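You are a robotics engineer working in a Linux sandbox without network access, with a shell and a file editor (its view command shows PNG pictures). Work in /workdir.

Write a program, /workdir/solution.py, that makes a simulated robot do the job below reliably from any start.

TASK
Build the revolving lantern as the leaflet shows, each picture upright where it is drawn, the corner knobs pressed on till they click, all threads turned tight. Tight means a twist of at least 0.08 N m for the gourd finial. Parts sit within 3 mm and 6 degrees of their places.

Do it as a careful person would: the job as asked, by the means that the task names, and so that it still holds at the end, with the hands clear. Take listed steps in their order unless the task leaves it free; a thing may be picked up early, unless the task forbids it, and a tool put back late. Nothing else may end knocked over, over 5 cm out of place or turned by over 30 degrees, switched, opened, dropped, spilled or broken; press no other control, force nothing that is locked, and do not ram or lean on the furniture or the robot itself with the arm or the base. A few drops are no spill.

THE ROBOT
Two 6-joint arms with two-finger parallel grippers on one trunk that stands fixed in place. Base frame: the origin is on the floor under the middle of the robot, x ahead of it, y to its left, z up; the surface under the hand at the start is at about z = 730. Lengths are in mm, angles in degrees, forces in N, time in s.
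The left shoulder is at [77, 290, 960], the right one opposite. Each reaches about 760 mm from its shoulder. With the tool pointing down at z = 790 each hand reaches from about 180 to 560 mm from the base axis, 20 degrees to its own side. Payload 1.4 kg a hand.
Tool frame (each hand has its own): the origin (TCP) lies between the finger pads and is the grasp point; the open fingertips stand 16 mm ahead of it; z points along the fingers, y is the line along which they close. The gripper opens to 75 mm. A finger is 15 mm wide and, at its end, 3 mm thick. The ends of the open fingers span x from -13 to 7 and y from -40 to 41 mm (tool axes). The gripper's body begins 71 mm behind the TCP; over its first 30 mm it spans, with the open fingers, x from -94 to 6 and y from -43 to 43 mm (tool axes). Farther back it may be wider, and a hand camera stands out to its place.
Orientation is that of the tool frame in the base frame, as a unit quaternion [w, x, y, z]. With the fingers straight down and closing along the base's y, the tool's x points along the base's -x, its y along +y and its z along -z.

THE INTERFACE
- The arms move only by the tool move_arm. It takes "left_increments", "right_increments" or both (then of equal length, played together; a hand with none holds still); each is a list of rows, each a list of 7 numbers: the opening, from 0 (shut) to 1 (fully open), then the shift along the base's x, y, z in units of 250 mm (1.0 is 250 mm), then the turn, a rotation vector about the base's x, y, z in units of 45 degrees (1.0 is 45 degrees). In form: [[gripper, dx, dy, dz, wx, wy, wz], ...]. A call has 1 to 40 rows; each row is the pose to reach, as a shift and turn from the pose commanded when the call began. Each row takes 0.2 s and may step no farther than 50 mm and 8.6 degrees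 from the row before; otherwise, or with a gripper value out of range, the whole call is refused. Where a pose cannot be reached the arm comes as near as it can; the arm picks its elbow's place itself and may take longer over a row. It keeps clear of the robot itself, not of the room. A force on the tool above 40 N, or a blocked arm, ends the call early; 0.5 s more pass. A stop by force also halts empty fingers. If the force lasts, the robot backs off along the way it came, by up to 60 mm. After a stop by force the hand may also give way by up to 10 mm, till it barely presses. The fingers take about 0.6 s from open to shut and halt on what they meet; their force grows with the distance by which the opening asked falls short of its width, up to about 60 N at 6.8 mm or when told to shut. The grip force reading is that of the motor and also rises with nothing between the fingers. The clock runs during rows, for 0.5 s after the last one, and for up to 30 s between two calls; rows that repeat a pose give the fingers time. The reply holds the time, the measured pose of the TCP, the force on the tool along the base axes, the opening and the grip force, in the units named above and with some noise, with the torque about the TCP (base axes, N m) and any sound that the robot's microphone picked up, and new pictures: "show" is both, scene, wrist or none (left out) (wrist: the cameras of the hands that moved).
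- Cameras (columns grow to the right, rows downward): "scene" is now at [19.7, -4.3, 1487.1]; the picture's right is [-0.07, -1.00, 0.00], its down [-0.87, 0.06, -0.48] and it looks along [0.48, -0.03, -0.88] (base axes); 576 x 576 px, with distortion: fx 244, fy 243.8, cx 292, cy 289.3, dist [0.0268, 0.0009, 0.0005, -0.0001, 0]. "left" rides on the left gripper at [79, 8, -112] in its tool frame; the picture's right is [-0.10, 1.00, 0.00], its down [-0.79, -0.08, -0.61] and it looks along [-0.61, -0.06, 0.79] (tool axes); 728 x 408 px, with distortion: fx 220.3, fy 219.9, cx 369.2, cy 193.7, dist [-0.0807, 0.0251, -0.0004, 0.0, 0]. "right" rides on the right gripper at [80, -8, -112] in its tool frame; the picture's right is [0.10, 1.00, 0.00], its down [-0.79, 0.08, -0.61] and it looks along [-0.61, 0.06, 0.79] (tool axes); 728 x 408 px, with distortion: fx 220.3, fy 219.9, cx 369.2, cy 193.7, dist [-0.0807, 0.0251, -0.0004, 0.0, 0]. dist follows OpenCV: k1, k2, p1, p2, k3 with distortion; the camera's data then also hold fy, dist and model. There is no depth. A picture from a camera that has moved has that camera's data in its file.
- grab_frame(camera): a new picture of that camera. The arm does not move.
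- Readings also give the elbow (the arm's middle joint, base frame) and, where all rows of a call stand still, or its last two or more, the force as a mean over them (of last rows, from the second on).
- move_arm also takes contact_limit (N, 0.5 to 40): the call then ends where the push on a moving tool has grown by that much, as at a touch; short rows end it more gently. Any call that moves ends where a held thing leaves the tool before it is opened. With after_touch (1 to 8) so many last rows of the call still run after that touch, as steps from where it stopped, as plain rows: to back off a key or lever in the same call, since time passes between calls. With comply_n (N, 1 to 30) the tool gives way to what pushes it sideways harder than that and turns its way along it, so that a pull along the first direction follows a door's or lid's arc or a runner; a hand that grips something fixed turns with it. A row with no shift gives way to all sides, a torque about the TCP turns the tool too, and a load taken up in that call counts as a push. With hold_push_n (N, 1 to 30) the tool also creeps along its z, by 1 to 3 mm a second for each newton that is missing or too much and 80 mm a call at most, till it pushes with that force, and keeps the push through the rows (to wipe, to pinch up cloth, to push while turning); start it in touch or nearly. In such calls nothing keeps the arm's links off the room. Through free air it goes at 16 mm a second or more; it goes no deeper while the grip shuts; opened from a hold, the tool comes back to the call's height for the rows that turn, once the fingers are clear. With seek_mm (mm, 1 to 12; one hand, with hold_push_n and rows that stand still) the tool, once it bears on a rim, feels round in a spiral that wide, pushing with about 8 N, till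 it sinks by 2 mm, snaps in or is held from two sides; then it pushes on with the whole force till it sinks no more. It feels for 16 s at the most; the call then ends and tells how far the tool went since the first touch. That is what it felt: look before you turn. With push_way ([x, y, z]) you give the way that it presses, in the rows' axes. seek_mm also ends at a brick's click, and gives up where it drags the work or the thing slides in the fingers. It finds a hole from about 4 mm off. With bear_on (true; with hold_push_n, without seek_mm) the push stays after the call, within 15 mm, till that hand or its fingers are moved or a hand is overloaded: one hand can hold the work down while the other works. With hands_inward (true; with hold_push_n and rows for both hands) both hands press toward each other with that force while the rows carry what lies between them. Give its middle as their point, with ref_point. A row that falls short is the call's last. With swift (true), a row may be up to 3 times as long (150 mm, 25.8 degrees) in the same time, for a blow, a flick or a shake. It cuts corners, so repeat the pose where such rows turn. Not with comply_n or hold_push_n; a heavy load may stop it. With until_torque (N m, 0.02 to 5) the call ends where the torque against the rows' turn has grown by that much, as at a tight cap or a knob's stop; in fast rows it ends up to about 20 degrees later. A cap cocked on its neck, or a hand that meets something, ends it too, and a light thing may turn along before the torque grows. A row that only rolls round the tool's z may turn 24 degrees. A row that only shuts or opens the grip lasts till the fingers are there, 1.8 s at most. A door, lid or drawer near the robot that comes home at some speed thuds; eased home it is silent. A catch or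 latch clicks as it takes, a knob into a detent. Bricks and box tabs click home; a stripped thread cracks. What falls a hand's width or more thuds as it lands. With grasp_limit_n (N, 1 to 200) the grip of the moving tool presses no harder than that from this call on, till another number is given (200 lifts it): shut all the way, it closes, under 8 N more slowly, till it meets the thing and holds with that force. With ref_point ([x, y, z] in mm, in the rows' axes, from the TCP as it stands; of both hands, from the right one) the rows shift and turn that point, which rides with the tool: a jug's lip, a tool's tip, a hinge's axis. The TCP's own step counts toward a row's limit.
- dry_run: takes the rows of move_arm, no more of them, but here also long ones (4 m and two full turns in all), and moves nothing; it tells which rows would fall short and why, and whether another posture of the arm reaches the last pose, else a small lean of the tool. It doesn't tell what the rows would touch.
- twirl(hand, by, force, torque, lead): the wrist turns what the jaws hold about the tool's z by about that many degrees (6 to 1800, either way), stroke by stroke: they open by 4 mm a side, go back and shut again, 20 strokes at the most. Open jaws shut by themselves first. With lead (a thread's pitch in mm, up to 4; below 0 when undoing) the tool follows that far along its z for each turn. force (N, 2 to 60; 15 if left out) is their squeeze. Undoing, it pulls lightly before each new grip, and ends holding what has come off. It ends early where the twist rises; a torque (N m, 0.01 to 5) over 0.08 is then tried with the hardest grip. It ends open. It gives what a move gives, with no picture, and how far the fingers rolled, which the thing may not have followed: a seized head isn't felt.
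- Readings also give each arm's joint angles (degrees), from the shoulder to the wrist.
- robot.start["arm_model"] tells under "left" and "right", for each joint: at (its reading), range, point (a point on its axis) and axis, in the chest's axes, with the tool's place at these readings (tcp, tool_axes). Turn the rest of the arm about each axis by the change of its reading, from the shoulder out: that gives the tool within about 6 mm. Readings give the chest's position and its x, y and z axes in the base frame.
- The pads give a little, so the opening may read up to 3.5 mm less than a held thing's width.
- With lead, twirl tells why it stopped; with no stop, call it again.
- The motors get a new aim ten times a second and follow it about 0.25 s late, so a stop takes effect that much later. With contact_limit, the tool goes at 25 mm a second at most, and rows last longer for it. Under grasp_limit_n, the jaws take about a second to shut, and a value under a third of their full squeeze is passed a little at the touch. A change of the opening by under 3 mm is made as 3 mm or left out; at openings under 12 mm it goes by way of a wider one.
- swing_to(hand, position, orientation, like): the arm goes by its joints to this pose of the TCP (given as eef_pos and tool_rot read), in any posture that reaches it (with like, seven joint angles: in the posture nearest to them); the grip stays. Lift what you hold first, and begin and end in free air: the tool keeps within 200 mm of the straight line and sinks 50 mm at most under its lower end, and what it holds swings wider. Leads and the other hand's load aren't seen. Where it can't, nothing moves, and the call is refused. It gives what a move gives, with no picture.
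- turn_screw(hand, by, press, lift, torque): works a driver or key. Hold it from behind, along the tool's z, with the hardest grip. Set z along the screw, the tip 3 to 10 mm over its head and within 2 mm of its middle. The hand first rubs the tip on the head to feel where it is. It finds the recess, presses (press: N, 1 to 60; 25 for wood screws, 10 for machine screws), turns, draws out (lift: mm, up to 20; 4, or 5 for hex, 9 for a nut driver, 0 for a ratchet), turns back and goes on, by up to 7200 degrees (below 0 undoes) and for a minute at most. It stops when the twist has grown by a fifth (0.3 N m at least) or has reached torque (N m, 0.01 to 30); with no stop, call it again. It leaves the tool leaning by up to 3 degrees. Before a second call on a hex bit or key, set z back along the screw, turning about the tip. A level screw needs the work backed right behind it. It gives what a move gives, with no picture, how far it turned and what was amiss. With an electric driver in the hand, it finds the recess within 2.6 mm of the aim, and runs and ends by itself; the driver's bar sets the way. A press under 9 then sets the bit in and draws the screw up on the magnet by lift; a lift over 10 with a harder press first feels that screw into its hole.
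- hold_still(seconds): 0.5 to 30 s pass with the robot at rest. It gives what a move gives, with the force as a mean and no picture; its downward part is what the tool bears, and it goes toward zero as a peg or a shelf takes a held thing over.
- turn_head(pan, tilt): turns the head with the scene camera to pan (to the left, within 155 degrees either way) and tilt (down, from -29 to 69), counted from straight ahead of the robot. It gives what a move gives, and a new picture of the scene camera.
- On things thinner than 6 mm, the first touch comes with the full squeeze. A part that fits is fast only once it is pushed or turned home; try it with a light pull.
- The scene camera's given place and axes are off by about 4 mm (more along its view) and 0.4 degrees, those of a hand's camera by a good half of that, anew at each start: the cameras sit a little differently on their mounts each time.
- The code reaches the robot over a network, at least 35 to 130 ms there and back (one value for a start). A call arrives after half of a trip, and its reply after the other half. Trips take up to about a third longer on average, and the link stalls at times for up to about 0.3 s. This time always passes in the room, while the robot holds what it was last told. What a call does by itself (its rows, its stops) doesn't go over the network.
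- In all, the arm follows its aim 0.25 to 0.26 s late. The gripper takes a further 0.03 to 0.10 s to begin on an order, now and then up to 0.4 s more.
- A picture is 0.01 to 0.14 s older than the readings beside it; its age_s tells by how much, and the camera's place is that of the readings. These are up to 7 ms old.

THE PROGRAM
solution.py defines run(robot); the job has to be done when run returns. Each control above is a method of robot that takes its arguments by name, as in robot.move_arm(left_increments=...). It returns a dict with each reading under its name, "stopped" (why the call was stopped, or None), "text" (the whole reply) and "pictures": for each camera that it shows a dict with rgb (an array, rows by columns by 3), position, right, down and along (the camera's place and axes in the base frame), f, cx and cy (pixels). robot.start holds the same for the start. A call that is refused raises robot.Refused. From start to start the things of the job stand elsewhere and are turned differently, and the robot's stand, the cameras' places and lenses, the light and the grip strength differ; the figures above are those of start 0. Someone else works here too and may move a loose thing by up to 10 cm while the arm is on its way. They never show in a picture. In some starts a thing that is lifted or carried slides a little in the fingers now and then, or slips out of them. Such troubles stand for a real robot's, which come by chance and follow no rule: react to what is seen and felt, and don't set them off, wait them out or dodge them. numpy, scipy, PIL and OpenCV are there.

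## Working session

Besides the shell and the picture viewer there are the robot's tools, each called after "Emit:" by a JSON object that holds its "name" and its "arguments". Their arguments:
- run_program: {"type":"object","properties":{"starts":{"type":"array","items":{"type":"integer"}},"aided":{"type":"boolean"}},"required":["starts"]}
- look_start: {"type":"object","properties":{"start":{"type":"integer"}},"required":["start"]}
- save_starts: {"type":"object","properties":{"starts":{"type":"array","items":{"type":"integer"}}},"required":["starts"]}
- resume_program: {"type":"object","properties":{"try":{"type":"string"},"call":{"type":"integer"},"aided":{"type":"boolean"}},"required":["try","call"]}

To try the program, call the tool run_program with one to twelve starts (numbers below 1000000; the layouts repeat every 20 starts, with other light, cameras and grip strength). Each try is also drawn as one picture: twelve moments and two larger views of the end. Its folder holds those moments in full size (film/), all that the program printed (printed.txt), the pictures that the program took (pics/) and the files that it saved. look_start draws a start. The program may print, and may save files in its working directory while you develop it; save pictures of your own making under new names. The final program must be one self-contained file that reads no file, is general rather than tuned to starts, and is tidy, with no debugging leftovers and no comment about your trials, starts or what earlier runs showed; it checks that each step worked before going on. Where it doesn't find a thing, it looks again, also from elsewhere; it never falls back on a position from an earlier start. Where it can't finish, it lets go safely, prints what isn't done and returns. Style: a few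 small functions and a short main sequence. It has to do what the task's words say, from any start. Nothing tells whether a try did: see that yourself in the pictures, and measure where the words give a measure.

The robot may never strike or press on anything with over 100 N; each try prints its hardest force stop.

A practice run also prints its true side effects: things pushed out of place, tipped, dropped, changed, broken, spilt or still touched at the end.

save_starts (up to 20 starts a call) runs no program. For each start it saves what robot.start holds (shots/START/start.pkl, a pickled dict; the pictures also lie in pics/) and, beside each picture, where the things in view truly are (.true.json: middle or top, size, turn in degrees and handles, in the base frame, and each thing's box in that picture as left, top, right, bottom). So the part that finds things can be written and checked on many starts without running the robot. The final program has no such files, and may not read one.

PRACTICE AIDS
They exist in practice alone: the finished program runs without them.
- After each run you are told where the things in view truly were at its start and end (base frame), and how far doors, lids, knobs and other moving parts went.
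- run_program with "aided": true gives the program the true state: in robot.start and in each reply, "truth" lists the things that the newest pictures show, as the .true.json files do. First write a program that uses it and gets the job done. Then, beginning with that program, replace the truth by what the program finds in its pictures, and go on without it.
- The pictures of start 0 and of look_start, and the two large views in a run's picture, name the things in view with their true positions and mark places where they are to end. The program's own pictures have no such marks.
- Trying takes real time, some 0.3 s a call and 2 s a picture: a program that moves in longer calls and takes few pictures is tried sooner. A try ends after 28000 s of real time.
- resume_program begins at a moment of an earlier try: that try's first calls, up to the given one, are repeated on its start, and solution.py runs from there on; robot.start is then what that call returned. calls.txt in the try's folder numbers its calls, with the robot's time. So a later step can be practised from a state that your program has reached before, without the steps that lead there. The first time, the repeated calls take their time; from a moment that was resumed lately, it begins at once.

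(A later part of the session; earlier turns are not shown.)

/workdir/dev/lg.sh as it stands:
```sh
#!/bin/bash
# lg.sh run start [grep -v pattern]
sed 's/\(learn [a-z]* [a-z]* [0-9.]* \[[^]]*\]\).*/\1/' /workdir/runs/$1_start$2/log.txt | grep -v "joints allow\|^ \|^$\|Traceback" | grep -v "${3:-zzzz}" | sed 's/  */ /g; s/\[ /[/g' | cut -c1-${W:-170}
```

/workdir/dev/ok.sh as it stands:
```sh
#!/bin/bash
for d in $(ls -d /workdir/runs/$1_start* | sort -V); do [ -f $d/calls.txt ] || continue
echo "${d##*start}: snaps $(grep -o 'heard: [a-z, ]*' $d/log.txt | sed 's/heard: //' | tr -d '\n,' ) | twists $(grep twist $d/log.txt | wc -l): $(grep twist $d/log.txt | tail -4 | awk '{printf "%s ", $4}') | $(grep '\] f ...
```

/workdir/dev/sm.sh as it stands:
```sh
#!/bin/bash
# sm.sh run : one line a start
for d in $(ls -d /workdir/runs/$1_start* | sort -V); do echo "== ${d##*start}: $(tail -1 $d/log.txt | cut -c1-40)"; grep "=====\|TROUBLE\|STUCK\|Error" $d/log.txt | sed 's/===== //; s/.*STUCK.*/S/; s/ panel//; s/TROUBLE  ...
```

Emit:
{"name": "run_program", "arguments": {"starts": [80,81,82,83,84,85,86,89,91,92,93,94], "aided": true}}

```text
start 80: the program ran to its end; ended at 1800 s after 800 calls; force stops 0; side effects: none; picture: runs/042_start80/film.png
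truly, at the start (base frame, mm): lantern base middle [406.0, -85.0, 742.0], turned 6.0 degrees; bamboo post middle [246.0, 216.0, 816.0], turned -91.0 degrees; bamboo post middle [316.0, 215.0, 816.0], turned -91.0 degrees; bamboo post middle [386.0, 214.0, 816.0], turned -91.0 degrees; bamboo post middle [456.0, 213.0, 816.0], turned -91.0 degrees; red star panel middle [321.0, 325.0, 798.0], turned -91.0 degrees; yellow carp panel middle [460.0, 323.0, 798.0], turned -91.0 degrees; blue moon panel middle [251.0, 326.0, 798.0], turned -91.0 degrees; green lotus panel middle [390.0, 324.0, 798.0], turned -91.0 degrees; tin candle middle [260.0, -290.0, 749.0], turned -90.0 degrees; tin candle middle [260.0, -365.0, 749.0], turned -90.0 degrees; lantern spindle middle [260.0, -430.0, 797.0], turned -90.0 degrees; paper shadow drum middle [470.0, -300.0, 768.0], turned -90.0 degrees; foil vane wheel middle [357.0, -300.0, 744.0], turned -90.0 degrees; lantern roof middle [433.0, -445.0, 751.0], turned -90.0 degrees; corner knob middle [245.0, 158.0, 747.0], turned -91.0 degrees
truly, at the end (base frame, mm): lantern base middle [358.0, -58.0, 742.0], turned 83.0 degrees; bamboo post middle [410.0, -125.0, 822.0], turned -7.0 degrees; bamboo post middle [291.0, -110.0, 822.0], turned 172.0 degrees; bamboo post middle [425.0, -6.0, 822.0], turned -97.0 degrees; bamboo post middle [306.0, 9.0, 822.0], turned -97.0 degrees; red star panel middle [418.0, -66.0, 816.0], turned 82.0 degrees; yellow carp panel middle [366.0, 2.0, 816.0], turned 172.0 degrees; blue moon panel middle [299.0, -50.0, 816.0], turned 82.0 degrees; green lotus panel middle [350.0, -118.0, 816.0], turned 172.0 degrees; paper shadow drum middle [358.0, -58.0, 820.0], turned -68.0 degrees; foil vane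 wheel middle [358.0, -58.0, 860.0], turned -89.0 degrees; lantern roof middle [358.0, -58.0, 895.0], turned -98.0 degrees; corner knob middle [306.0, 9.0, 900.0], turned 40.0 degrees; corner knob middle [425.0, -6.0, 900.0], turned -62.0 degrees; corner knob middle [291.0, -110.0, 900.0], turned -71.0 degrees; corner knob middle [410.0, -125.0, 900.0], turned -88.0 degrees

start 81: the program ran to its end; ended at 2100 s after 939 calls; force stops 0; side effects: none; picture: runs/042_start81/film.png
truly, at the start (base frame, mm): lantern base middle [352.0, -119.0, 742.0], turned -6.0 degrees; bamboo post middle [249.0, 195.0, 816.0], turned -92.0 degrees; bamboo post middle [319.0, 193.0, 816.0], turned -92.0 degrees; bamboo post middle [389.0, 191.0, 816.0], turned -92.0 degrees; bamboo post middle [459.0, 189.0, 816.0], turned -92.0 degrees; red star panel middle [321.0, 303.0, 798.0], turned -92.0 degrees; yellow carp panel middle [461.0, 299.0, 798.0], turned -92.0 degrees; blue moon panel middle [255.0, 305.0, 798.0], turned -92.0 degrees; green lotus panel middle [391.0, 301.0, 798.0], turned -92.0 degrees; tin candle middle [260.0, -290.0, 749.0], turned -90.0 degrees; tin candle middle [260.0, -365.0, 749.0], turned -90.0 degrees; lantern spindle middle [260.0, -430.0, 797.0], turned -90.0 degrees; paper shadow drum middle [470.0, -300.0, 768.0], turned -90.0 degrees; foil vane wheel middle [357.0, -300.0, 744.0], turned -90.0 degrees; lantern roof middle [433.0, -445.0, 751.0], turned -90.0 degrees; corner knob middle [248.0, 137.0, 747.0], turned -92.0 degrees
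truly, at the end (base frame, mm): lantern base middle [350.0, -60.0, 742.0], turned 83.0 degrees; bamboo post middle [402.0, -127.0, 822.0], turned -7.0 degrees; bamboo post middle [283.0, -113.0, 822.0], turned 171.0 degrees; bamboo post middle [417.0, -8.0, 822.0], turned -97.0 degrees; bamboo post middle [298.0, 7.0, 822.0], turned 173.0 degrees; red star panel middle [409.0, -68.0, 816.0], turned 83.0 degrees; yellow carp panel middle [358.0, -1.0, 816.0], turned -8.0 degrees; blue moon panel middle [290.0, -53.0, 816.0], turned -97.0 degrees; green lotus panel middle [342.0, -120.0, 816.0], turned 173.0 degrees; paper shadow drum middle [350.0, -60.0, 820.0], turned -66.0 degrees; foil vane wheel middle [350.0, -60.0, 860.0], turned -98.0 degrees; lantern roof middle [350.0, -60.0, 895.0], turned -98.0 degrees; corner knob middle [298.0, 7.0, 900.0], turned -102.0 degrees; corner knob middle [417.0, -8.0, 900.0], turned -118.0 degrees; corner knob middle [283.0, -113.0, 900.0], turned -56.0 degrees; corner knob middle [402.0, -127.0, 900.0], turned -151.0 degrees

start 82: the program ran to its end; ended at 1890 s after 856 calls; force stops 0; side effects: none; picture: runs/042_start82/film.png
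truly, at the start (base frame, mm): lantern base middle [377.0, -134.0, 742.0], turned -99.0 degrees; bamboo post middle [295.0, 158.0, 816.0], turned -89.0 degrees; bamboo post middle [365.0, 159.0, 816.0], turned -89.0 degrees; bamboo post middle [435.0, 160.0, 816.0], turned -89.0 degrees; bamboo post middle [505.0, 161.0, 816.0], turned -89.0 degrees; red star panel middle [362.0, 269.0, 798.0], turned -89.0 degrees; yellow carp panel middle [502.0, 271.0, 798.0], turned -89.0 degrees; blue moon panel middle [292.0, 268.0, 798.0], turned -89.0 degrees; green lotus panel middle [432.0, 270.0, 798.0], turned -89.0 degrees; tin candle middle [310.0, -340.0, 749.0], turned -90.0 degrees; tin candle middle [310.0, -415.0, 749.0], turned -90.0 degrees; lantern spindle middle [310.0, -480.0, 797.0], turned -90.0 degrees; paper shadow drum middle [520.0, -350.0, 768.0], turned -90.0 degrees; foil vane wheel middle [407.0, -350.0, 744.0], turned -90.0 degrees; lantern roof middle [483.0, -495.0, 751.0], turned -90.0 degrees; corner knob middle [296.0, 100.0, 747.0], turned -89.0 degrees
truly, at the end (base frame, mm): lantern base middle [346.0, -57.0, 742.0], turned 83.0 degrees; bamboo post middle [398.0, -124.0, 822.0], turned -7.0 degrees; bamboo post middle [279.0, -109.0, 822.0], turned 173.0 degrees; bamboo post middle [413.0, -5.0, 822.0], turned -97.0 degrees; bamboo post middle [294.0, 10.0, 822.0], turned -97.0 degrees; red star panel middle [406.0, -65.0, 816.0], turned -97.0 degrees; yellow carp panel middle [354.0, 2.0, 816.0], turned -8.0 degrees; blue moon panel middle [287.0, -50.0, 816.0], turned -97.0 degrees; green lotus panel middle [338.0, -117.0, 816.0], turned -8.0 degrees; paper shadow drum middle [347.0, -57.0, 820.0], turned -68.0 degrees; foil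 vane wheel middle [347.0, -57.0, 860.0], turned 32.0 degrees; lantern roof middle [346.0, -57.0, 895.0], turned -8.0 degrees; corner knob middle [294.0, 10.0, 900.0], turned -65.0 degrees; corner knob middle [413.0, -5.0, 900.0], turned -158.0 degrees; corner knob middle [279.0, -109.0, 900.0], turned -67.0 degrees; corner knob middle [398.0, -124.0, 900.0], turned -66.0 degrees

start 83: the program ran to its end; ended at 1937 s after 869 calls; force stops 0; side effects: none; picture: runs/042_start83/film.png
truly, at the start (base frame, mm): lantern base middle [521.0, -14.0, 742.0], turned 98.0 degrees; bamboo post middle [357.0, 218.0, 816.0], turned -91.0 degrees; bamboo post middle [427.0, 216.0, 816.0], turned -91.0 degrees; bamboo post middle [497.0, 214.0, 816.0], turned -91.0 degrees; bamboo post middle [567.0, 212.0, 816.0], turned -91.0 degrees; red star panel middle [427.0, 326.0, 798.0], turned -91.0 degrees; yellow carp panel middle [567.0, 322.0, 798.0], turned -91.0 degrees; blue moon panel middle [357.0, 328.0, 798.0], turned -91.0 degrees; green lotus panel middle [497.0, 324.0, 798.0], turned -91.0 degrees; tin candle middle [360.0, -290.0, 749.0], turned -90.0 degrees; tin candle middle [360.0, -365.0, 749.0], turned -90.0 degrees; lantern spindle middle [360.0, -430.0, 797.0], turned -90.0 degrees; paper shadow drum middle [570.0, -300.0, 768.0], turned -90.0 degrees; foil vane wheel middle [457.0, -300.0, 744.0], turned -90.0 degrees; lantern roof middle [533.0, -445.0, 751.0], turned -90.0 degrees; corner knob middle [355.0, 160.0, 747.0], turned -91.0 degrees
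truly, at the end (base frame, mm): lantern base middle [337.0, -66.0, 742.0], turned 83.0 degrees; bamboo post middle [389.0, -133.0, 822.0], turned -97.0 degrees; bamboo post middle [270.0, -118.0, 822.0], turned 173.0 degrees; bamboo post middle [404.0, -14.0, 822.0], turned -97.0 degrees; bamboo post middle [285.0, 1.0, 822.0], turned -97.0 degrees; red star panel middle [397.0, -74.0, 816.0], turned 82.0 degrees; yellow carp panel middle [345.0, -7.0, 816.0], turned 172.0 degrees; blue moon panel middle [278.0, -58.0, 816.0], turned 82.0 degrees; green lotus panel middle [329.0, -126.0, 816.0], turned 172.0 degrees; paper shadow drum middle [338.0, -66.0, 820.0], turned -56.0 degrees; foil vane wheel middle [338.0, -66.0, 860.0], turned 19.0 degrees; lantern roof middle [337.0, -66.0, 895.0], turned -8.0 degrees; corner knob middle [285.0, 1.0, 900.0], turned -101.0 degrees; corner knob middle [404.0, -14.0, 900.0], turned -175.0 degrees; corner knob middle [270.0, -118.0, 900.0], turned -74.0 degrees; corner knob middle [389.0, -133.0, 900.0], turned 174.0 degrees

start 84: the program ran to its end; ended at 1838 s after 824 calls; force stops 0; side effects: none; picture: runs/042_start84/film.png
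truly, at the start (base frame, mm): lantern base middle [370.0, -149.0, 742.0], turned 179.0 degrees; bamboo post middle [308.0, 108.0, 816.0], turned -88.0 degrees; bamboo post middle [378.0, 111.0, 816.0], turned -88.0 degrees; bamboo post middle [448.0, 113.0, 816.0], turned -88.0 degrees; bamboo post middle [518.0, 115.0, 816.0], turned -88.0 degrees; red star panel middle [372.0, 221.0, 798.0], turned -88.0 degrees; yellow carp panel middle [512.0, 225.0, 798.0], turned -88.0 degrees; blue moon panel middle [302.0, 218.0, 798.0], turned -88.0 degrees; green lotus panel middle [442.0, 223.0, 798.0], turned -88.0 degrees; tin candle middle [310.0, -390.0, 749.0], turned -90.0 degrees; tin candle middle [310.0, -465.0, 749.0], turned -90.0 degrees; lantern spindle middle [310.0, -530.0, 797.0], turned -90.0 degrees; paper shadow drum middle [520.0, -400.0, 768.0], turned -90.0 degrees; foil vane wheel middle [407.0, -400.0, 744.0], turned -90.0 degrees; lantern roof middle [483.0, -545.0, 751.0], turned -90.0 degrees; corner knob middle [310.0, 50.0, 747.0], turned -88.0 degrees
truly, at the end (base frame, mm): lantern base middle [350.0, -95.0, 742.0], turned 83.0 degrees; bamboo post middle [403.0, -161.0, 822.0], turned -97.0 degrees; bamboo post middle [284.0, -147.0, 822.0], turned 173.0 degrees; bamboo post middle [417.0, -42.0, 822.0], turned -97.0 degrees; bamboo post middle [298.0, -28.0, 822.0], turned 173.0 degrees; red star panel middle [410.0, -102.0, 816.0], turned -97.0 degrees; yellow carp panel middle [358.0, -35.0, 816.0], turned -7.0 degrees; blue moon panel middle [291.0, -87.0, 816.0], turned -97.0 degrees; green lotus panel middle [343.0, -154.0, 816.0], turned -7.0 degrees; paper shadow drum middle [350.0, -95.0, 820.0], turned -156.0 degrees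; foil vane wheel middle [350.0, -94.0, 860.0], turned -40.0 degrees; lantern roof middle [350.0, -95.0, 895.0], turned -8.0 degrees; corner knob middle [298.0, -28.0, 900.0], turned -72.0 degrees; corner knob middle [417.0, -42.0, 900.0], turned -117.0 degrees; corner knob middle [283.0, -147.0, 900.0], turned -137.0 degrees; corner knob middle [403.0, -161.0, 900.0], turned -118.0 degrees

start 85: the program ran to its end; ended at 1794 s after 812 calls; force stops 0; side effects: none; picture: runs/042_start85/film.png
truly, at the start (base frame, mm): lantern base middle [566.0, -80.0, 742.0], turned 65.0 degrees; bamboo post middle [397.0, 213.0, 816.0], turned -91.0 degrees; bamboo post middle [467.0, 212.0, 816.0], turned -91.0 degrees; bamboo post middle [537.0, 212.0, 816.0], turned -91.0 degrees; bamboo post middle [607.0, 211.0, 816.0], turned -91.0 degrees; red star panel middle [466.0, 323.0, 798.0], turned -91.0 degrees; yellow carp panel middle [606.0, 321.0, 798.0], turned -91.0 degrees; blue moon panel middle [396.0, 323.0, 798.0], turned -91.0 degrees; green lotus panel middle [536.0, 322.0, 798.0], turned -91.0 degrees; tin candle middle [410.0, -311.0, 749.0], turned -90.0 degrees; tin candle middle [410.0, -386.0, 749.0], turned -90.0 degrees; lantern spindle middle [410.0, -451.0, 797.0], turned -90.0 degrees; paper shadow drum middle [620.0, -321.0, 768.0], turned -90.0 degrees; foil vane wheel middle [507.0, -321.0, 744.0], turned -90.0 degrees; lantern roof middle [583.0, -466.0, 751.0], turned -90.0 degrees; corner knob middle [396.0, 155.0, 747.0], turned -91.0 degrees
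truly, at the end (base frame, mm): lantern base middle [381.0, -58.0, 742.0], turned 83.0 degrees; bamboo post middle [433.0, -125.0, 822.0], turned -97.0 degrees; bamboo post middle [314.0, -110.0, 822.0], turned 172.0 degrees; bamboo post middle [448.0, -6.0, 822.0], turned -97.0 degrees; bamboo post middle [329.0, 9.0, 822.0], turned -97.0 degrees; red star panel middle [440.0, -65.0, 816.0], turned 83.0 degrees; yellow carp panel middle [388.0, 1.0, 816.0], turned 173.0 degrees; blue moon panel middle [321.0, -51.0, 816.0], turned 83.0 degrees; green lotus panel middle [374.0, -118.0, 816.0], turned 173.0 degrees; paper shadow drum middle [382.0, -58.0, 820.0], turned -95.0 degrees; foil vane wheel middle [382.0, -58.0, 860.0], turned -40.0 degrees; lantern roof middle [381.0, -58.0, 895.0], turned -98.0 degrees; corner knob middle [329.0, 9.0, 900.0], turned -123.0 degrees; corner knob middle [448.0, -6.0, 900.0], turned -73.0 degrees; corner knob middle [314.0, -110.0, 900.0], turned -163.0 degrees; corner knob middle [433.0, -125.0, 900.0], turned -116.0 degrees

start 86: the program ran to its end; ended at 2054 s after 922 calls; force stops 0; side effects: none; picture: runs/042_start86/film.png
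truly, at the start (base frame, mm): lantern base middle [259.0, -152.0, 742.0], turned -154.0 degrees; bamboo post middle [206.0, 156.0, 816.0], turned -88.0 degrees; bamboo post middle [276.0, 158.0, 816.0], turned -88.0 degrees; bamboo post middle [346.0, 161.0, 816.0], turned -88.0 degrees; bamboo post middle [416.0, 163.0, 816.0], turned -88.0 degrees; red star panel middle [270.0, 268.0, 798.0], turned -88.0 degrees; yellow carp panel middle [410.0, 273.0, 798.0], turned -88.0 degrees; blue moon panel middle [200.0, 266.0, 798.0], turned -88.0 degrees; green lotus panel middle [340.0, 270.0, 798.0], turned -88.0 degrees; tin candle middle [210.0, -340.0, 749.0], turned -90.0 degrees; tin candle middle [210.0, -415.0, 749.0], turned -90.0 degrees; lantern spindle middle [210.0, -480.0, 797.0], turned -90.0 degrees; paper shadow drum middle [420.0, -350.0, 768.0], turned -90.0 degrees; foil vane wheel middle [307.0, -350.0, 744.0], turned -90.0 degrees; lantern roof middle [383.0, -495.0, 751.0], turned -90.0 degrees; corner knob middle [208.0, 98.0, 747.0], turned -88.0 degrees
truly, at the end (base frame, mm): lantern base middle [341.0, -63.0, 742.0], turned 83.0 degrees; bamboo post middle [393.0, -129.0, 822.0], turned -97.0 degrees; bamboo post middle [274.0, -115.0, 822.0], turned 173.0 degrees; bamboo post middle [408.0, -10.0, 822.0], turned -98.0 degrees; bamboo post middle [289.0, 4.0, 822.0], turned -97.0 degrees; red star panel middle [400.0, -70.0, 816.0], turned -97.0 degrees; yellow carp panel middle [348.0, -3.0, 816.0], turned -7.0 degrees; blue moon panel middle [281.0, -55.0, 816.0], turned -97.0 degrees; green lotus panel middle [333.0, -122.0, 816.0], turned -7.0 degrees; paper shadow drum middle [341.0, -63.0, 820.0], turned -68.0 degrees; foil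 vane wheel middle [341.0, -63.0, 860.0], turned 29.0 degrees; lantern roof middle [341.0, -63.0, 895.0], turned -98.0 degrees; corner knob middle [289.0, 4.0, 900.0], turned -59.0 degrees; corner knob middle [408.0, -10.0, 900.0], turned -86.0 degrees; corner knob middle [274.0, -115.0, 900.0], turned -60.0 degrees; corner knob middle [393.0, -129.0, 900.0], turned -178.0 degrees

start 89: the program ran to its end; ended at 1953 s after 888 calls; force stops 0; side effects: none; picture: runs/042_start89/film.png
truly, at the start (base frame, mm): lantern base middle [508.0, -109.0, 742.0], turned -15.0 degrees; bamboo post middle [356.0, 141.0, 816.0], turned -88.0 degrees; bamboo post middle [426.0, 143.0, 816.0], turned -88.0 degrees; bamboo post middle [496.0, 146.0, 816.0], turned -88.0 degrees; bamboo post middle [566.0, 149.0, 816.0], turned -88.0 degrees; red star panel middle [420.0, 253.0, 798.0], turned -88.0 degrees; yellow carp panel middle [560.0, 258.0, 798.0], turned -88.0 degrees; blue moon panel middle [350.0, 250.0, 798.0], turned -88.0 degrees; green lotus panel middle [490.0, 256.0, 798.0], turned -88.0 degrees; tin candle middle [354.0, -335.0, 749.0], turned -88.0 degrees; tin candle middle [356.0, -410.0, 749.0], turned -88.0 degrees; lantern spindle middle [358.0, -475.0, 797.0], turned -88.0 degrees; paper shadow drum middle [564.0, -338.0, 768.0], turned -88.0 degrees; foil vane wheel middle [451.0, -342.0, 744.0], turned -88.0 degrees; lantern roof middle [532.0, -484.0, 751.0], turned -88.0 degrees; corner knob middle [358.0, 83.0, 747.0], turned -88.0 degrees
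truly, at the end (base frame, mm): lantern base middle [351.0, -68.0, 742.0], turned 83.0 degrees; bamboo post middle [403.0, -135.0, 822.0], turned 173.0 degrees; bamboo post middle [284.0, -120.0, 822.0], turned 173.0 degrees; bamboo post middle [418.0, -16.0, 822.0], turned -97.0 degrees; bamboo post middle [299.0, -1.0, 822.0], turned 172.0 degrees; red star panel middle [411.0, -75.0, 816.0], turned -97.0 degrees; yellow carp panel middle [359.0, -9.0, 816.0], turned -7.0 degrees; blue moon panel middle [291.0, -61.0, 816.0], turned -97.0 degrees; green lotus panel middle [344.0, -128.0, 816.0], turned -7.0 degrees; paper shadow drum middle [351.0, -68.0, 820.0], turned -98.0 degrees; foil vane wheel middle [352.0, -68.0, 860.0], turned -60.0 degrees; lantern roof middle [351.0, -68.0, 895.0], turned -98.0 degrees; corner knob middle [299.0, -1.0, 900.0], turned 178.0 degrees; corner knob middle [418.0, -16.0, 900.0], turned -100.0 degrees; corner knob middle [284.0, -120.0, 900.0], turned -111.0 degrees; corner knob middle [403.0, -135.0, 900.0], turned -128.0 degrees

start 91: the program ran to its end; ended at 2073 s after 948 calls; force stops 0; side effects: none; picture: runs/042_start91/film.png
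truly, at the start (base frame, mm): lantern base middle [468.0, -109.0, 742.0], turned 64.0 degrees; bamboo post middle [303.0, 134.0, 816.0], turned -87.0 degrees; bamboo post middle [373.0, 137.0, 816.0], turned -87.0 degrees; bamboo post middle [443.0, 140.0, 816.0], turned -87.0 degrees; bamboo post middle [513.0, 143.0, 816.0], turned -87.0 degrees; red star panel middle [366.0, 247.0, 798.0], turned -87.0 degrees; yellow carp panel middle [506.0, 253.0, 798.0], turned -87.0 degrees; blue moon panel middle [296.0, 244.0, 798.0], turned -87.0 degrees; green lotus panel middle [436.0, 250.0, 798.0], turned -87.0 degrees; tin candle middle [300.0, -329.0, 749.0], turned -87.0 degrees; tin candle middle [304.0, -404.0, 749.0], turned -87.0 degrees; lantern spindle middle [307.0, -469.0, 797.0], turned -87.0 degrees; paper shadow drum middle [510.0, -328.0, 768.0], turned -87.0 degrees; foil vane wheel middle [397.0, -334.0, 744.0], turned -87.0 degrees; lantern roof middle [481.0, -475.0, 751.0], turned -87.0 degrees; corner knob middle [306.0, 76.0, 747.0], turned -87.0 degrees
truly, at the end (base frame, mm): lantern base middle [350.0, -71.0, 742.0], turned 82.0 degrees; bamboo post middle [400.0, -140.0, 822.0], turned -8.0 degrees; bamboo post middle [281.0, -122.0, 822.0], turned 172.0 degrees; bamboo post middle [418.0, -21.0, 822.0], turned -98.0 degrees; bamboo post middle [299.0, -3.0, 822.0], turned -98.0 degrees; red star panel middle [409.0, -80.0, 816.0], turned -99.0 degrees; yellow carp panel middle [359.0, -12.0, 816.0], turned -9.0 degrees; blue moon panel middle [290.0, -62.0, 816.0], turned -99.0 degrees; green lotus panel middle [340.0, -131.0, 816.0], turned -9.0 degrees; paper shadow drum middle [349.0, -71.0, 820.0], turned -69.0 degrees; foil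 vane wheel middle [349.0, -71.0, 860.0], turned -100.0 degrees; lantern roof middle [350.0, -71.0, 895.0], turned -9.0 degrees; corner knob middle [299.0, -3.0, 900.0], turned -62.0 degrees; corner knob middle [418.0, -21.0, 900.0], turned -124.0 degrees; corner knob middle [281.0, -122.0, 900.0], turned -76.0 degrees; corner knob middle [400.0, -140.0, 900.0], turned -69.0 degrees

start 92: the program ran to its end; ended at 1870 s after 832 calls; force stops 0; side effects: none; picture: runs/042_start92/film.png
truly, at the start (base frame, mm): lantern base middle [401.0, -164.0, 742.0], turned 60.0 degrees; bamboo post middle [242.0, 179.0, 816.0], turned -89.0 degrees; bamboo post middle [312.0, 181.0, 816.0], turned -89.0 degrees; bamboo post middle [382.0, 183.0, 816.0], turned -89.0 degrees; bamboo post middle [452.0, 185.0, 816.0], turned -89.0 degrees; red star panel middle [312.0, 291.0, 798.0], turned -89.0 degrees; yellow carp panel middle [451.0, 295.0, 798.0], turned -89.0 degrees; blue moon panel middle [236.0, 289.0, 798.0], turned -89.0 degrees; green lotus panel middle [379.0, 293.0, 798.0], turned -89.0 degrees; tin candle middle [255.0, -355.0, 749.0], turned -90.0 degrees; tin candle middle [256.0, -430.0, 749.0], turned -90.0 degrees; paper shadow drum middle [466.0, -363.0, 768.0], turned -90.0 degrees; foil vane wheel middle [353.0, -364.0, 744.0], turned -90.0 degrees; lantern roof middle [430.0, -508.0, 751.0], turned -90.0 degrees; corner knob middle [243.0, 121.0, 747.0], turned -89.0 degrees; corner knob middle [313.0, 123.0, 747.0], turned -89.0 degrees
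truly, at the end (base frame, mm): lantern base middle [351.0, -57.0, 742.0], turned 83.0 degrees; bamboo post middle [402.0, -124.0, 822.0], turned -7.0 degrees; bamboo post middle [283.0, -109.0, 822.0], turned 173.0 degrees; bamboo post middle [418.0, -5.0, 822.0], turned -97.0 degrees; bamboo post middle [299.0, 10.0, 822.0], turned -97.0 degrees; red star panel middle [410.0, -65.0, 816.0], turned -98.0 degrees; yellow carp panel middle [359.0, 3.0, 816.0], turned -8.0 degrees; blue moon panel middle [291.0, -49.0, 816.0], turned -98.0 degrees; green lotus panel middle [343.0, -116.0, 816.0], turned -8.0 degrees; paper shadow drum middle [351.0, -56.0, 820.0], turned -66.0 degrees; foil vane wheel middle [351.0, -57.0, 860.0], turned -88.0 degrees; lantern roof middle [351.0, -57.0, 895.0], turned -8.0 degrees; corner knob middle [299.0, 10.0, 900.0], turned 32.0 degrees; corner knob middle [418.0, -5.0, 900.0], turned -149.0 degrees; corner knob middle [283.0, -109.0, 900.0], turned -69.0 degrees; corner knob middle [402.0, -124.0, 900.0], turned -59.0 degrees

start 93: the program ran to its end; ended at 1736 s after 793 calls; force stops 0; side effects: none; picture: runs/042_start93/film.png
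truly, at the start (base frame, mm): lantern base middle [519.0, 19.0, 742.0], turned -45.0 degrees; bamboo post middle [390.0, 302.0, 816.0], turned -92.0 degrees; bamboo post middle [460.0, 300.0, 816.0], turned -92.0 degrees; bamboo post middle [530.0, 298.0, 816.0], turned -92.0 degrees; bamboo post middle [600.0, 296.0, 816.0], turned -92.0 degrees; red star panel middle [462.0, 410.0, 798.0], turned -92.0 degrees; yellow carp panel middle [602.0, 406.0, 798.0], turned -92.0 degrees; blue moon panel middle [392.0, 412.0, 798.0], turned -92.0 degrees; green lotus panel middle [532.0, 408.0, 798.0], turned -92.0 degrees; tin candle middle [410.0, -190.0, 749.0], turned -90.0 degrees; tin candle middle [410.0, -265.0, 749.0], turned -90.0 degrees; lantern spindle middle [410.0, -330.0, 797.0], turned -90.0 degrees; paper shadow drum middle [620.0, -200.0, 768.0], turned -90.0 degrees; foil vane wheel middle [507.0, -200.0, 744.0], turned -90.0 degrees; lantern roof middle [583.0, -345.0, 751.0], turned -90.0 degrees; corner knob middle [389.0, 244.0, 747.0], turned -92.0 degrees
truly, at the end (base frame, mm): lantern base middle [394.0, -44.0, 742.0], turned 81.0 degrees; bamboo post middle [443.0, -113.0, 822.0], turned 170.0 degrees; bamboo post middle [325.0, -93.0, 822.0], turned -100.0 degrees; bamboo post middle [463.0, 6.0, 822.0], turned -99.0 degrees; bamboo post middle [344.0, 25.0, 822.0], turned -99.0 degrees; red star panel middle [453.0, -54.0, 816.0], turned 80.0 degrees; yellow carp panel middle [404.0, 15.0, 816.0], turned 170.0 degrees; blue moon panel middle [335.0, -34.0, 816.0], turned 80.0 degrees; green lotus panel middle [384.0, -103.0, 816.0], turned 170.0 degrees; paper shadow drum middle [394.0, -43.0, 820.0], turned -67.0 degrees; foil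 vane wheel middle [394.0, -43.0, 860.0], turned 46.0 degrees; lantern roof middle [394.0, -44.0, 895.0], turned -10.0 degrees; corner knob middle [344.0, 25.0, 900.0], turned -50.0 degrees; corner knob middle [463.0, 6.0, 900.0], turned -98.0 degrees; corner knob middle [325.0, -93.0, 900.0], turned -107.0 degrees; corner knob middle [443.0, -113.0, 900.0], turned -140.0 degrees

start 94: the program ran to its end; ended at 1846 s after 832 calls; force stops 0; side effects: none; picture: runs/042_start94/film.png
truly, at the start (base frame, mm): lantern base middle [435.0, -64.0, 742.0], turned 71.0 degrees; bamboo post middle [255.0, 183.0, 816.0], turned -86.0 degrees; bamboo post middle [325.0, 188.0, 816.0], turned -86.0 degrees; bamboo post middle [395.0, 192.0, 816.0], turned -86.0 degrees; bamboo post middle [464.0, 197.0, 816.0], turned -86.0 degrees; red star panel middle [320.0, 298.0, 798.0], turned -86.0 degrees; yellow carp panel middle [459.0, 307.0, 798.0], turned -86.0 degrees; blue moon panel middle [251.0, 293.0, 798.0], turned -86.0 degrees; green lotus panel middle [390.0, 302.0, 798.0], turned -86.0 degrees; tin candle middle [255.0, -290.0, 749.0], turned -90.0 degrees; tin candle middle [255.0, -365.0, 749.0], turned -90.0 degrees; lantern spindle middle [256.0, -430.0, 797.0], turned -90.0 degrees; paper shadow drum middle [465.0, -299.0, 768.0], turned -90.0 degrees; foil vane wheel middle [352.0, -299.0, 744.0], turned -90.0 degrees; lantern roof middle [429.0, -444.0, 751.0], turned -90.0 degrees; corner knob middle [259.0, 125.0, 747.0], turned -86.0 degrees
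truly, at the end (base frame, mm): lantern base middle [347.0, -56.0, 742.0], turned 82.0 degrees; bamboo post middle [398.0, -124.0, 822.0], turned -8.0 degrees; bamboo post middle [279.0, -107.0, 822.0], turned 172.0 degrees; bamboo post middle [415.0, -6.0, 822.0], turned -98.0 degrees; bamboo post middle [297.0, 12.0, 822.0], turned -98.0 degrees; red star panel middle [407.0, -65.0, 816.0], turned -99.0 degrees; yellow carp panel middle [356.0, 3.0, 816.0], turned 171.0 degrees; blue moon panel middle [288.0, -47.0, 816.0], turned 82.0 degrees; green lotus panel middle [339.0, -116.0, 816.0], turned -9.0 degrees; paper shadow drum middle [348.0, -56.0, 820.0], turned -67.0 degrees; foil vane wheel middle [348.0, -56.0, 860.0], turned 16.0 degrees; lantern roof middle [347.0, -56.0, 895.0], turned -99.0 degrees; corner knob middle [297.0, 12.0, 900.0], turned -31.0 degrees; corner knob middle [415.0, -6.0, 900.0], turned -153.0 degrees; corner knob middle [279.0, -107.0, 900.0], turned -65.0 degrees; corner knob middle [398.0, -124.0, 900.0], turned -84.0 degrees
```

```bash
cd /workdir/dev; ./ok.sh 042; ./sm.sh 042 | sed 's/[0-9]*:\([a-z]\)/\1/g'; grep -h "weave" ../runs/042_*/log.txt; grep -H "blocked\|out of reach\|stopped in" ../runs/042_*/log.txt | grep -v dry_run | cut -c1-200
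```

```text
80: snaps snapsnapsnapsnap | twists 40: 0.16 0.18 0.19 0.21  | 1.1 | 
81: snaps snapsnapsnapsnap | twists 41: 0.05 0.19 0.27 0.32  | 0.9 | 
82: snaps snapsnapsnapsnap | twists 39: 0.09 0.18 0.24 0.18  | 1.1 | 
83: snaps snapsnapsnapsnap | twists 39: 0.07 0.19 0.19 0.28  | 0.9 | 
84: snaps snapsnapsnapsnap  | twists 39: 0.05 0.24 0.26 0.29  | 1.1 | 
85: snaps snapsnapsnapsnap  | twists 39: 0.11 0.23 0.26 0.32  | 1.2 | 
86: snaps snapsnapsnapsnap | twists 39: 0.07 0.25 0.2 0.26  | 1.0 | 
89: snaps snapsnapsnapsnap | twists 39: 0.1 0.22 0.24 0.22  | 1.6 | 
91: snaps snapsnapsnapsnap | twists 41: 0.18 0.24 0.16 0.21  | 1.2 | 
92: snaps snapsnapsnapsnap | twists 41: 0.15 0.28 0.16 0.22  | 1.0 | 
93: snaps snapsnapsnapsnap  | twists 39: 0.08 0.19 0.32 0.21  | 1.2 | 
94: snaps snapsnapsnapsnap | twists 39: 0.1 0.2 0.27 0.26  | 1.1 | 
== 80: [800|1800] real 2508.3401453495026 cpu 3
candle candle spindle drum wheel post post post post S moon carp star lotus S roof knob knob knob knob finial 
== 81: [939|2100] real 3050.1663653850555 cpu 4
candle candle spindle drum wheel post S post post post S moon S S S S S carp star S S S S S S S S S S lotus S S S S S roof knob knob knob knob finial 
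== 82: [856|1890] real 2664.7882602214813 cpu 3
candle candle spindle S S S drum wheel post S S S post post post moon S carp S S star lotus S roof knob knob knob knob finial 
== 83: [869|1937] real 2754.52095079422 cpu 396
candle candle 114:! candle lost spindle drum wheel post S post post post moon carp S S star lotus roof knob knob knob knob finial S S S S S S S S S S S S S S 737:! finial does not go into its seat 
== 84: [824|1838] real 2572.2453944683075 cpu 3
candle S S candle S S spindle drum wheel post post post S post moon carp star S S S lotus S roof knob knob knob knob finial 
== 85: [812|1794] real 2573.261112689972 cpu 34
candle candle spindle drum wheel post post post post moon carp star lotus S S roof knob knob knob knob finial 
== 86: [922|2054] real 2996.0828676223755 cpu 4
candle 83:! candle lost candle spindle drum wheel post post post post moon S S S S S carp star S S S S S S S S lotus S S S S 589:! lantern lost roof knob knob knob knob finial 
== 89: [888|1953] real 2789.2313039302826 cpu 4
candle candle spindle drum wheel post post post post moon S carp star S S S S S lotus S S S S roof knob knob knob knob finial S 
== 91: [948|2073] real 2925.048005104065 cpu 42
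candle candle spindle S drum wheel post S post post post moon carp star S S S S S S S S S S S lotus roof 583:TROUBLE right arm stopped: stopped in row 5 (right hand) S knob knob knob knob S finial 
== 92: [832|1870] real 2632.429296016693 cpu 35
candle candle spindle drum wheel post S post S post post moon S S S carp star S S S S lotus roof knob knob knob knob finial 
== 93: [793|1736] real 2483.5576593875885 cpu 3
candle S candle spindle drum wheel post post post post moon carp star lotus roof knob knob knob knob finial 
== 94: [832|1846] real 2600.7697489261627 cpu 3
candle candle spindle drum wheel post post post post moon carp star lotus 469:! lantern lost 492:! lantern lost roof knob knob knob knob finial 
[533|1117] weave [-1.2  -0.55  2.8 ]
[587|1249] weave [-3.2   0.67  7.64]
[505|1043] weave [ 1.33 -1.26  3.11]
[467|955] weave [-1.87  0.64  8.66]
[490|1027] weave [-1.51  0.59  8.14]
../runs/042_start84/log.txt:[668|1427]    TEXT move_arm heard: snap | stops so far: 1 | stopped in row 6 (left hand): the arm was blocked; the commanded pose is now the measured one
../runs/042_start85/log.txt:[658|1405]    TEXT move_arm heard: snap | stops so far: 1 | stopped in row 6 (left hand): the arm was blocked; the commanded pose is now the measured one
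../runs/042_start91/log.txt:[583|1230]    TEXT move_arm stopped in row 5 (right hand): the held thing left the tool; the commanded pose is now the measured one
../runs/042_start91/log.txt:[583|1230] TROUBLE right arm stopped: stopped in row 5 (right hand): the held thing left the tool; the commanded pose is now the measured one
../runs/042_start93/log.txt:[638|1347]    TEXT move_arm heard: snap | stops so far: 1 | stopped in row 6 (left hand): the arm was blocked; the commanded pose is now the measured one
```

```bash
cd /workdir/dev; F='stops so far: .$\|stoop\|swing\|learn\|STUCK\|settle\|locate\|identify'; L() { W=${4:-130} ./lg.sh 042 $1 "$F" | awk -F'[[|]' -v a=$2 -v b=$3 '$2>=a && $2<b' | sed 's/|[0-9]*\]//'; }; echo 83; L 83 670 760 | head -32; L 83 734 760 | head -12; echo 94; L 94 455 520 ; echo 91; L 91 570 660
```

```text
83
[671 press 11 [-1.24 0.81 -1.41] [4.2, -3.2, 11.6]
[672 TEXT move_arm heard: snap
[672 press 15 [-2.66 -0.79 -4.13] [0.6, 0.3, 14.1]
[676 ===== finial
[679 plan 2 pitch 0 [-0. 0. 22.] yaws -23 60 [-32.07 41.86 99.71 36.12 91.27 -9.43] cant 0
[685 gripped finial 24.0 16.4 [-0.85 0.3 -1.23]
[689 lookout 0.41 18 False [-38.28 239.79 132.2 ]
[692 over [-1.28 -0.76 40.34]
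[693 lower [0 0 15] lag [-0.39 0.04 0.87] [-0.02 -0.1 0.22] [-0.7, -1.2, 2.8]
[695 hover True [0.77 0.15 15.77]
[696 lower [0. 0. 3.] lag [0.07 -0.26 2.65] [0.03 0.1 0.25] [-0.9, -0.7, 2.6]
[698 END True [2.2 3.37 6.08] [1.58 -1.08 0.64]
[699 lower [0. 0. 3.] lag [0.65 1.72 2.98] [0.75 -0.54 0.17] [-4.6, -5.0, 0.7]
[701 END True [2.52 4.03 6.26] [5.98 -4.62 0.43]
[702 lower [0. -0. 3.] lag [1.03 2.45 2.82] [1.64 -0.85 -0. ] [-5.1, -6.4, -0.5]
[704 END True [1.72 3.36 5.87] [2.01 -1.12 0.19]
[705 lower [0. 0. 3.] lag [1.05 3.02 3. ] [1.62 -1.12 0.29] [1.1, 0.7, 4.5]
[707 END True [1.85 2.7 5.85] [1.85 -1.29 0.56]
[708 lower [-0. -0. 3.] lag [1.79 1.59 3.13] [1.63 -1.3 0.32] [2.7, 2.5, 5.9]
[710 END True [1.98 3.06 6.01] [2.23 -1.74 0.45]
[711 lower [0. -0. 3.] lag [2.24 2.14 2.81] [1.95 -1.86 0.53] [3.3, 2.9, 5.9]
[713 END True [2.13 3.04 6.09] [2.34 -2.15 0.28]
[714 lower [-0. 0. 3.] lag [2.03 2.79 3.09] [2.29 -2.12 0.28] [0.4, 0.5, 5.9]
[716 END True [2.48 3.71 5.88] [6.57 -5.46 0.18]
[717 lower [-0. -0. 3.] lag [2.18 4.15 2.78] [6.29 -5.69 0.57] [3.1, 1.5, 5.8]
[719 END True [2.28 3.73 6.1 ] [5.63 -5.21 0.37]
[720 lower [0. 0. 3.] lag [2.33 3.78 3.07] [5.53 -5.34 0.49] [1.3, -0.1, 4.7]
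[722 END True [2.19 3.62 6.31] [5.3 -5.16 0.39]
[723 lower [-0. 0. 3.] lag [2.46 3.34 3.31] [5.3 -5.15 0.45] [1.1, 0.8, 6.7]
[725 END True [2.21 3.63 6.2 ] [5.26 -5.13 0.41]
[726 lower [0. -0. 3.] lag [2.16 3.49 3.2 ] [5.17 -5.19 0.36] [2.9, 1.9, 6.3]
[728 END True [2.22 3.6 6.28] [5.02 -5.07 0.45]
[734 END True [2.21 3.07 6.03] [4.47 -4.44 0.45]
[735 lower [0. -0. 3.] lag [1.86 3.25 3.04] [4.33 -4.49 0.55] [1.0, 1.2, 7.1]
[737 END True [2.22 3.61 6.17] [4.53 -4.65 0.48]
[737 TROUBLE the finial does not go into its seat
[742 finial 7.1 [-1.99 -2.39 47.59]
[744 finial 6.5 [-0.91 -0.12 -1.44]
[746 twist 31 0.04 24.0 [-0.96 0.69 3.33] [-3.8, -4.3, 2.6]
[747 twist -29 0.1 24.0 [0.05 0.16 3.5 ] [5.8, 4.7, 3.7]
[748 twist -88 0.08 24.0 [-0.16 -0.47 3.47] [4.2, 3.6, 5.0]
[753 finial 6.0 [-2.27 0.44 0.5 ]
[756 twist 30 0.07 23.7 [-0.82 1.75 3.97] [-4.3, -4.2, 0.6]
[757 twist -29 0.09 23.7 [0.2 0.26 3.96] [5.6, 3.6, 3.0]
94
[455 lookout 0.08 16 False [87. -192.24 173.17]
[458 over [-4.64 0.68 155.05]
[459 lower [0 0 133] lag [-1.37 -0.12 -0.18] [0.11 0.39 -0.27] [3.3, -9.3, 4.2]
[461 hover True [-1.76 -0.05 132.6 ]
[462 lower [0. 0. 120.] lag [-1.13 1.13 -1.69] [0.5 0.22 -0.14] [2.5, -8.2, 1.7]
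[463 lower [0. 0. 113.] lag [-0.93 1.41 -1.99] [0.67 0.28 -0.2 ] [3.9, -9.0, 3.7]
[465 entered [-1.47 2.07 110.26]
[466 lower [0. 0. -3.] lag [-1.51 1.11 11.41] [-0.2 0.25 -0.24] [-1.4, -0.4, 7.5]
[467 weave [-1.87 0.64 8.66]
[469 TROUBLE the lantern is not where it was
[473 lantern 0.2081116334765811 0.11722996006817513 [352.06 -56.27]
[478 lookout 0.08 18 False [87.69 -191.57 171.72]
[481 over [-5.18 4.91 149.8 ]
[482 lower [0 0 133] lag [-0.55 0.57 -2.83] [0.43 0.01 0.2 ] [2.2, -9.1, 2.1]
[484 hover True [-0.05 1.08 130.07]
[485 lower [0. 0. 120.] lag [-0.23 -0.13 -1.33] [0.1 0.12 0.02] [3.2, -8.4, 2.8]
[486 lower [0. 0. 113.] lag [-0.38 -0.15 -1.44] [0.14 0.08 -0.01] [3.6, -9.0, 3.1]
[488 entered [-0.98 0.88 110.84]
[489 lower [0. 0. -3.] lag [-0.8 0.25 10.79] [-0.17 0.22 -0.08] [-1.3, -0.2, 6.4]
[490 weave [-1.51 0.59 8.14]
[492 TROUBLE the lantern is not where it was
[496 lantern 0.22302944433400465 0.1655521232483702 [352.48 -55.02]
[501 lookout 0.1 18 False [86.55 -191.7 127.81]
[504 over [-3.68 2.7 150.32]
[505 lower [0 0 133] lag [-0.36 -0.35 -1.83] [0.11 0.06 0.23] [4.0, -8.9, 3.5]
[507 hover True [-0.57 -0.16 131. ]
[508 lower [0. 0. 120.] lag [-0.68 0.13 -0.97] [0.06 0.09 -0.1 ] [2.9, -9.9, 3.1]
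[509 lower [0. 0. 113.] lag [-0.39 -0.96 1.1 ] [0.06 0.04 -0.18] [3.5, -8.5, 2.8]
[511 entered [0.07 -0.54 114. ]
[512 lower [0. 0. -3.] lag [-0.39 0.81 3.7 ] [-0.01 0.31 0.03] [-0.6, 0.6, 3.7]
[514 END True [0.19 0.85 0.55] [0.44 0.04 0.18]
[519 inspect right lotus panel 0.88 [0.23 1.08 0.6 ] [0.04 -0.03 0.39]
91
[570 plan 6 pitch 15 [-0.4 0. 26.21] yaws 4 90 [-21.49 49.69 83.32 34.26 86.65 -26.06] cant 0
[578 gripped roof 16.5 51.9 [-1.88 -0.16 0.76]
[582 lookout 0.04 27 False [-42.84 189.9 177.74]
[583 TEXT move_arm stopped in row 5 (right hand): the held thing left the tool; the commanded pose is now the measured one
[583 TROUBLE right arm stopped: stopped in row 5 (right hand): the held thing left the tool; the commanded pose is now the m
[617 plan 6 pitch 15 [-0.4 0. 26.21] yaws 4 90 [-21.28 48.99 84.44 33.75 86.76 -26.33] cant 0
[624 gripped roof 16.5 51.8 [1.11 0.03 -1.05]
[628 lookout 0.04 27 False [-41.64 190.74 173.03]
[631 over [4.94 -1.07 54.79]
[632 lower [0 0 29] lag [-0.07 -1.24 -2.49] [-0.31 0.23 0.15] [1.5, -0.9, 1.4]
[634 hover True [-3.75 -4.18 25.85]
[635 lower [0 0 29] lag [-0.53 -0.65 -2.29] [-0.22 0.57 -0.13] [-1.1, -0.1, 1.1]
[637 hover True [-0.6 -0.59 26.53]
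[638 lower [0. 0. 16.] lag [1.48 -0.43 1.48] [-0.2 -0.89 -0.2 ] [1.6, -0.2, 3.1]
[639 lower [0. 0. 9.] lag [3.09 -0.48 3.36] [-0.14 -1.21 -0.08] [-1.8, -1.0, 3.0]
[641 END True [2.24 -1.86 8.8 ] [-7.6 -0.41 1.09]
[643 lower [0 0 29] lag [-1.4 -0.77 -1.78] [-0.34 0.44 -0.18] [-0.1, -1.1, 1.8]
[645 hover True [-0.93 -1.54 30.93]
[646 lower [0. 0. 16.] lag [-0.09 0.52 0.78] [0.07 -0.09 0.17] [0.3, -0.9, 2.0]
[647 lower [0. 0. 9.] lag [0.63 -0.56 0.65] [-0.03 0.21 -0.02] [-1.1, 0.0, 1.7]
[648 lower [0. 0. -3.] lag [-0.1 0.52 2.78] [0.05 -0.02 0.12] [0.0, -0.7, 6.9]
[650 END True [-0.52 0.28 -0.38] [0.14 0.06 0.24]
[655 inspect left roof 0.89 [-0.12 0.3 -1.09] [0.1 -0.13 0.36]
[656 inspect right roof 0.97 [0.36 0.2 -0.37] [0.02 -0.09 0.11]
[656 ===== knob
[659 plan 7 pitch 0 [2. 0. 21.] yaws 28 60 [35.78 35.38 112.5 32.07 89.78 62.59] cant 0
```

```bash
cd /workdir/dev; cat tf.py | head -30; python3 tf.py 042_start94 468,469,491,492 1.1 2
```

```text
"""tf.py run_start calls: whole pictures with all fits (prior red, post green) and covers (blue)"""
import viz,fits,sys,numpy as np,cv2
S=viz.module('abcdefgh');ims=[];F=fits.load(S,sys.argv[1]);sc=float(sys.argv[3]) if len(sys.argv)>3 else 1.
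for i in sys.argv[2].split(','):
    fs=[f for f in F if f['call']==int(i)];P=fits.pic(S,fs[0]);im=cv2.resize(P.rgb[:,:,::-1].clip(0,255).astype('u1'),None,fx=sc,fy=sc,interpolation=cv2.INTER_CUBIC)
    def dot(us,col):
        for u in us: p=(u+.5)*sc-.5;cv2.circle(im,(int(p[0]*16),int(p[1]*16)),12,col,-1,cv2.LINE_AA,4)
    done=set()
    for f in fs:
        if f['shape'] in done: continue
        done.add(f['shape']);sh=fits.shape_of(S,f);dot(P.pixels(S.carry(f['post'],sh.samples(P,f['post'],[] if f['shape'] not in('LANTERN','BASE') else fits.covers(S,f),3)[0])),(0,255,0))
        for c,fr in fits.covers(S,f):
            if len(c.pieces)==1 and len(c.pieces[0].corners)==16:
                c=S.Shape([(c.pieces[0],S.red)]);dot(P.pixels(S.carry(fr,c.samples(P,fr,[],3)[0])),(255,200,0))
    im=cv2.rotate(im,cv2.ROTATE_180);cv2.putText(im,i+' '+' '.join(f"{f['share']:.2f}" for f in fs),(2,14),0,.5,(255,255,255),2);ims.append(im)
viz.sheet(ims,int(sys.argv[4]) if len(sys.argv)>4 else 2)
```

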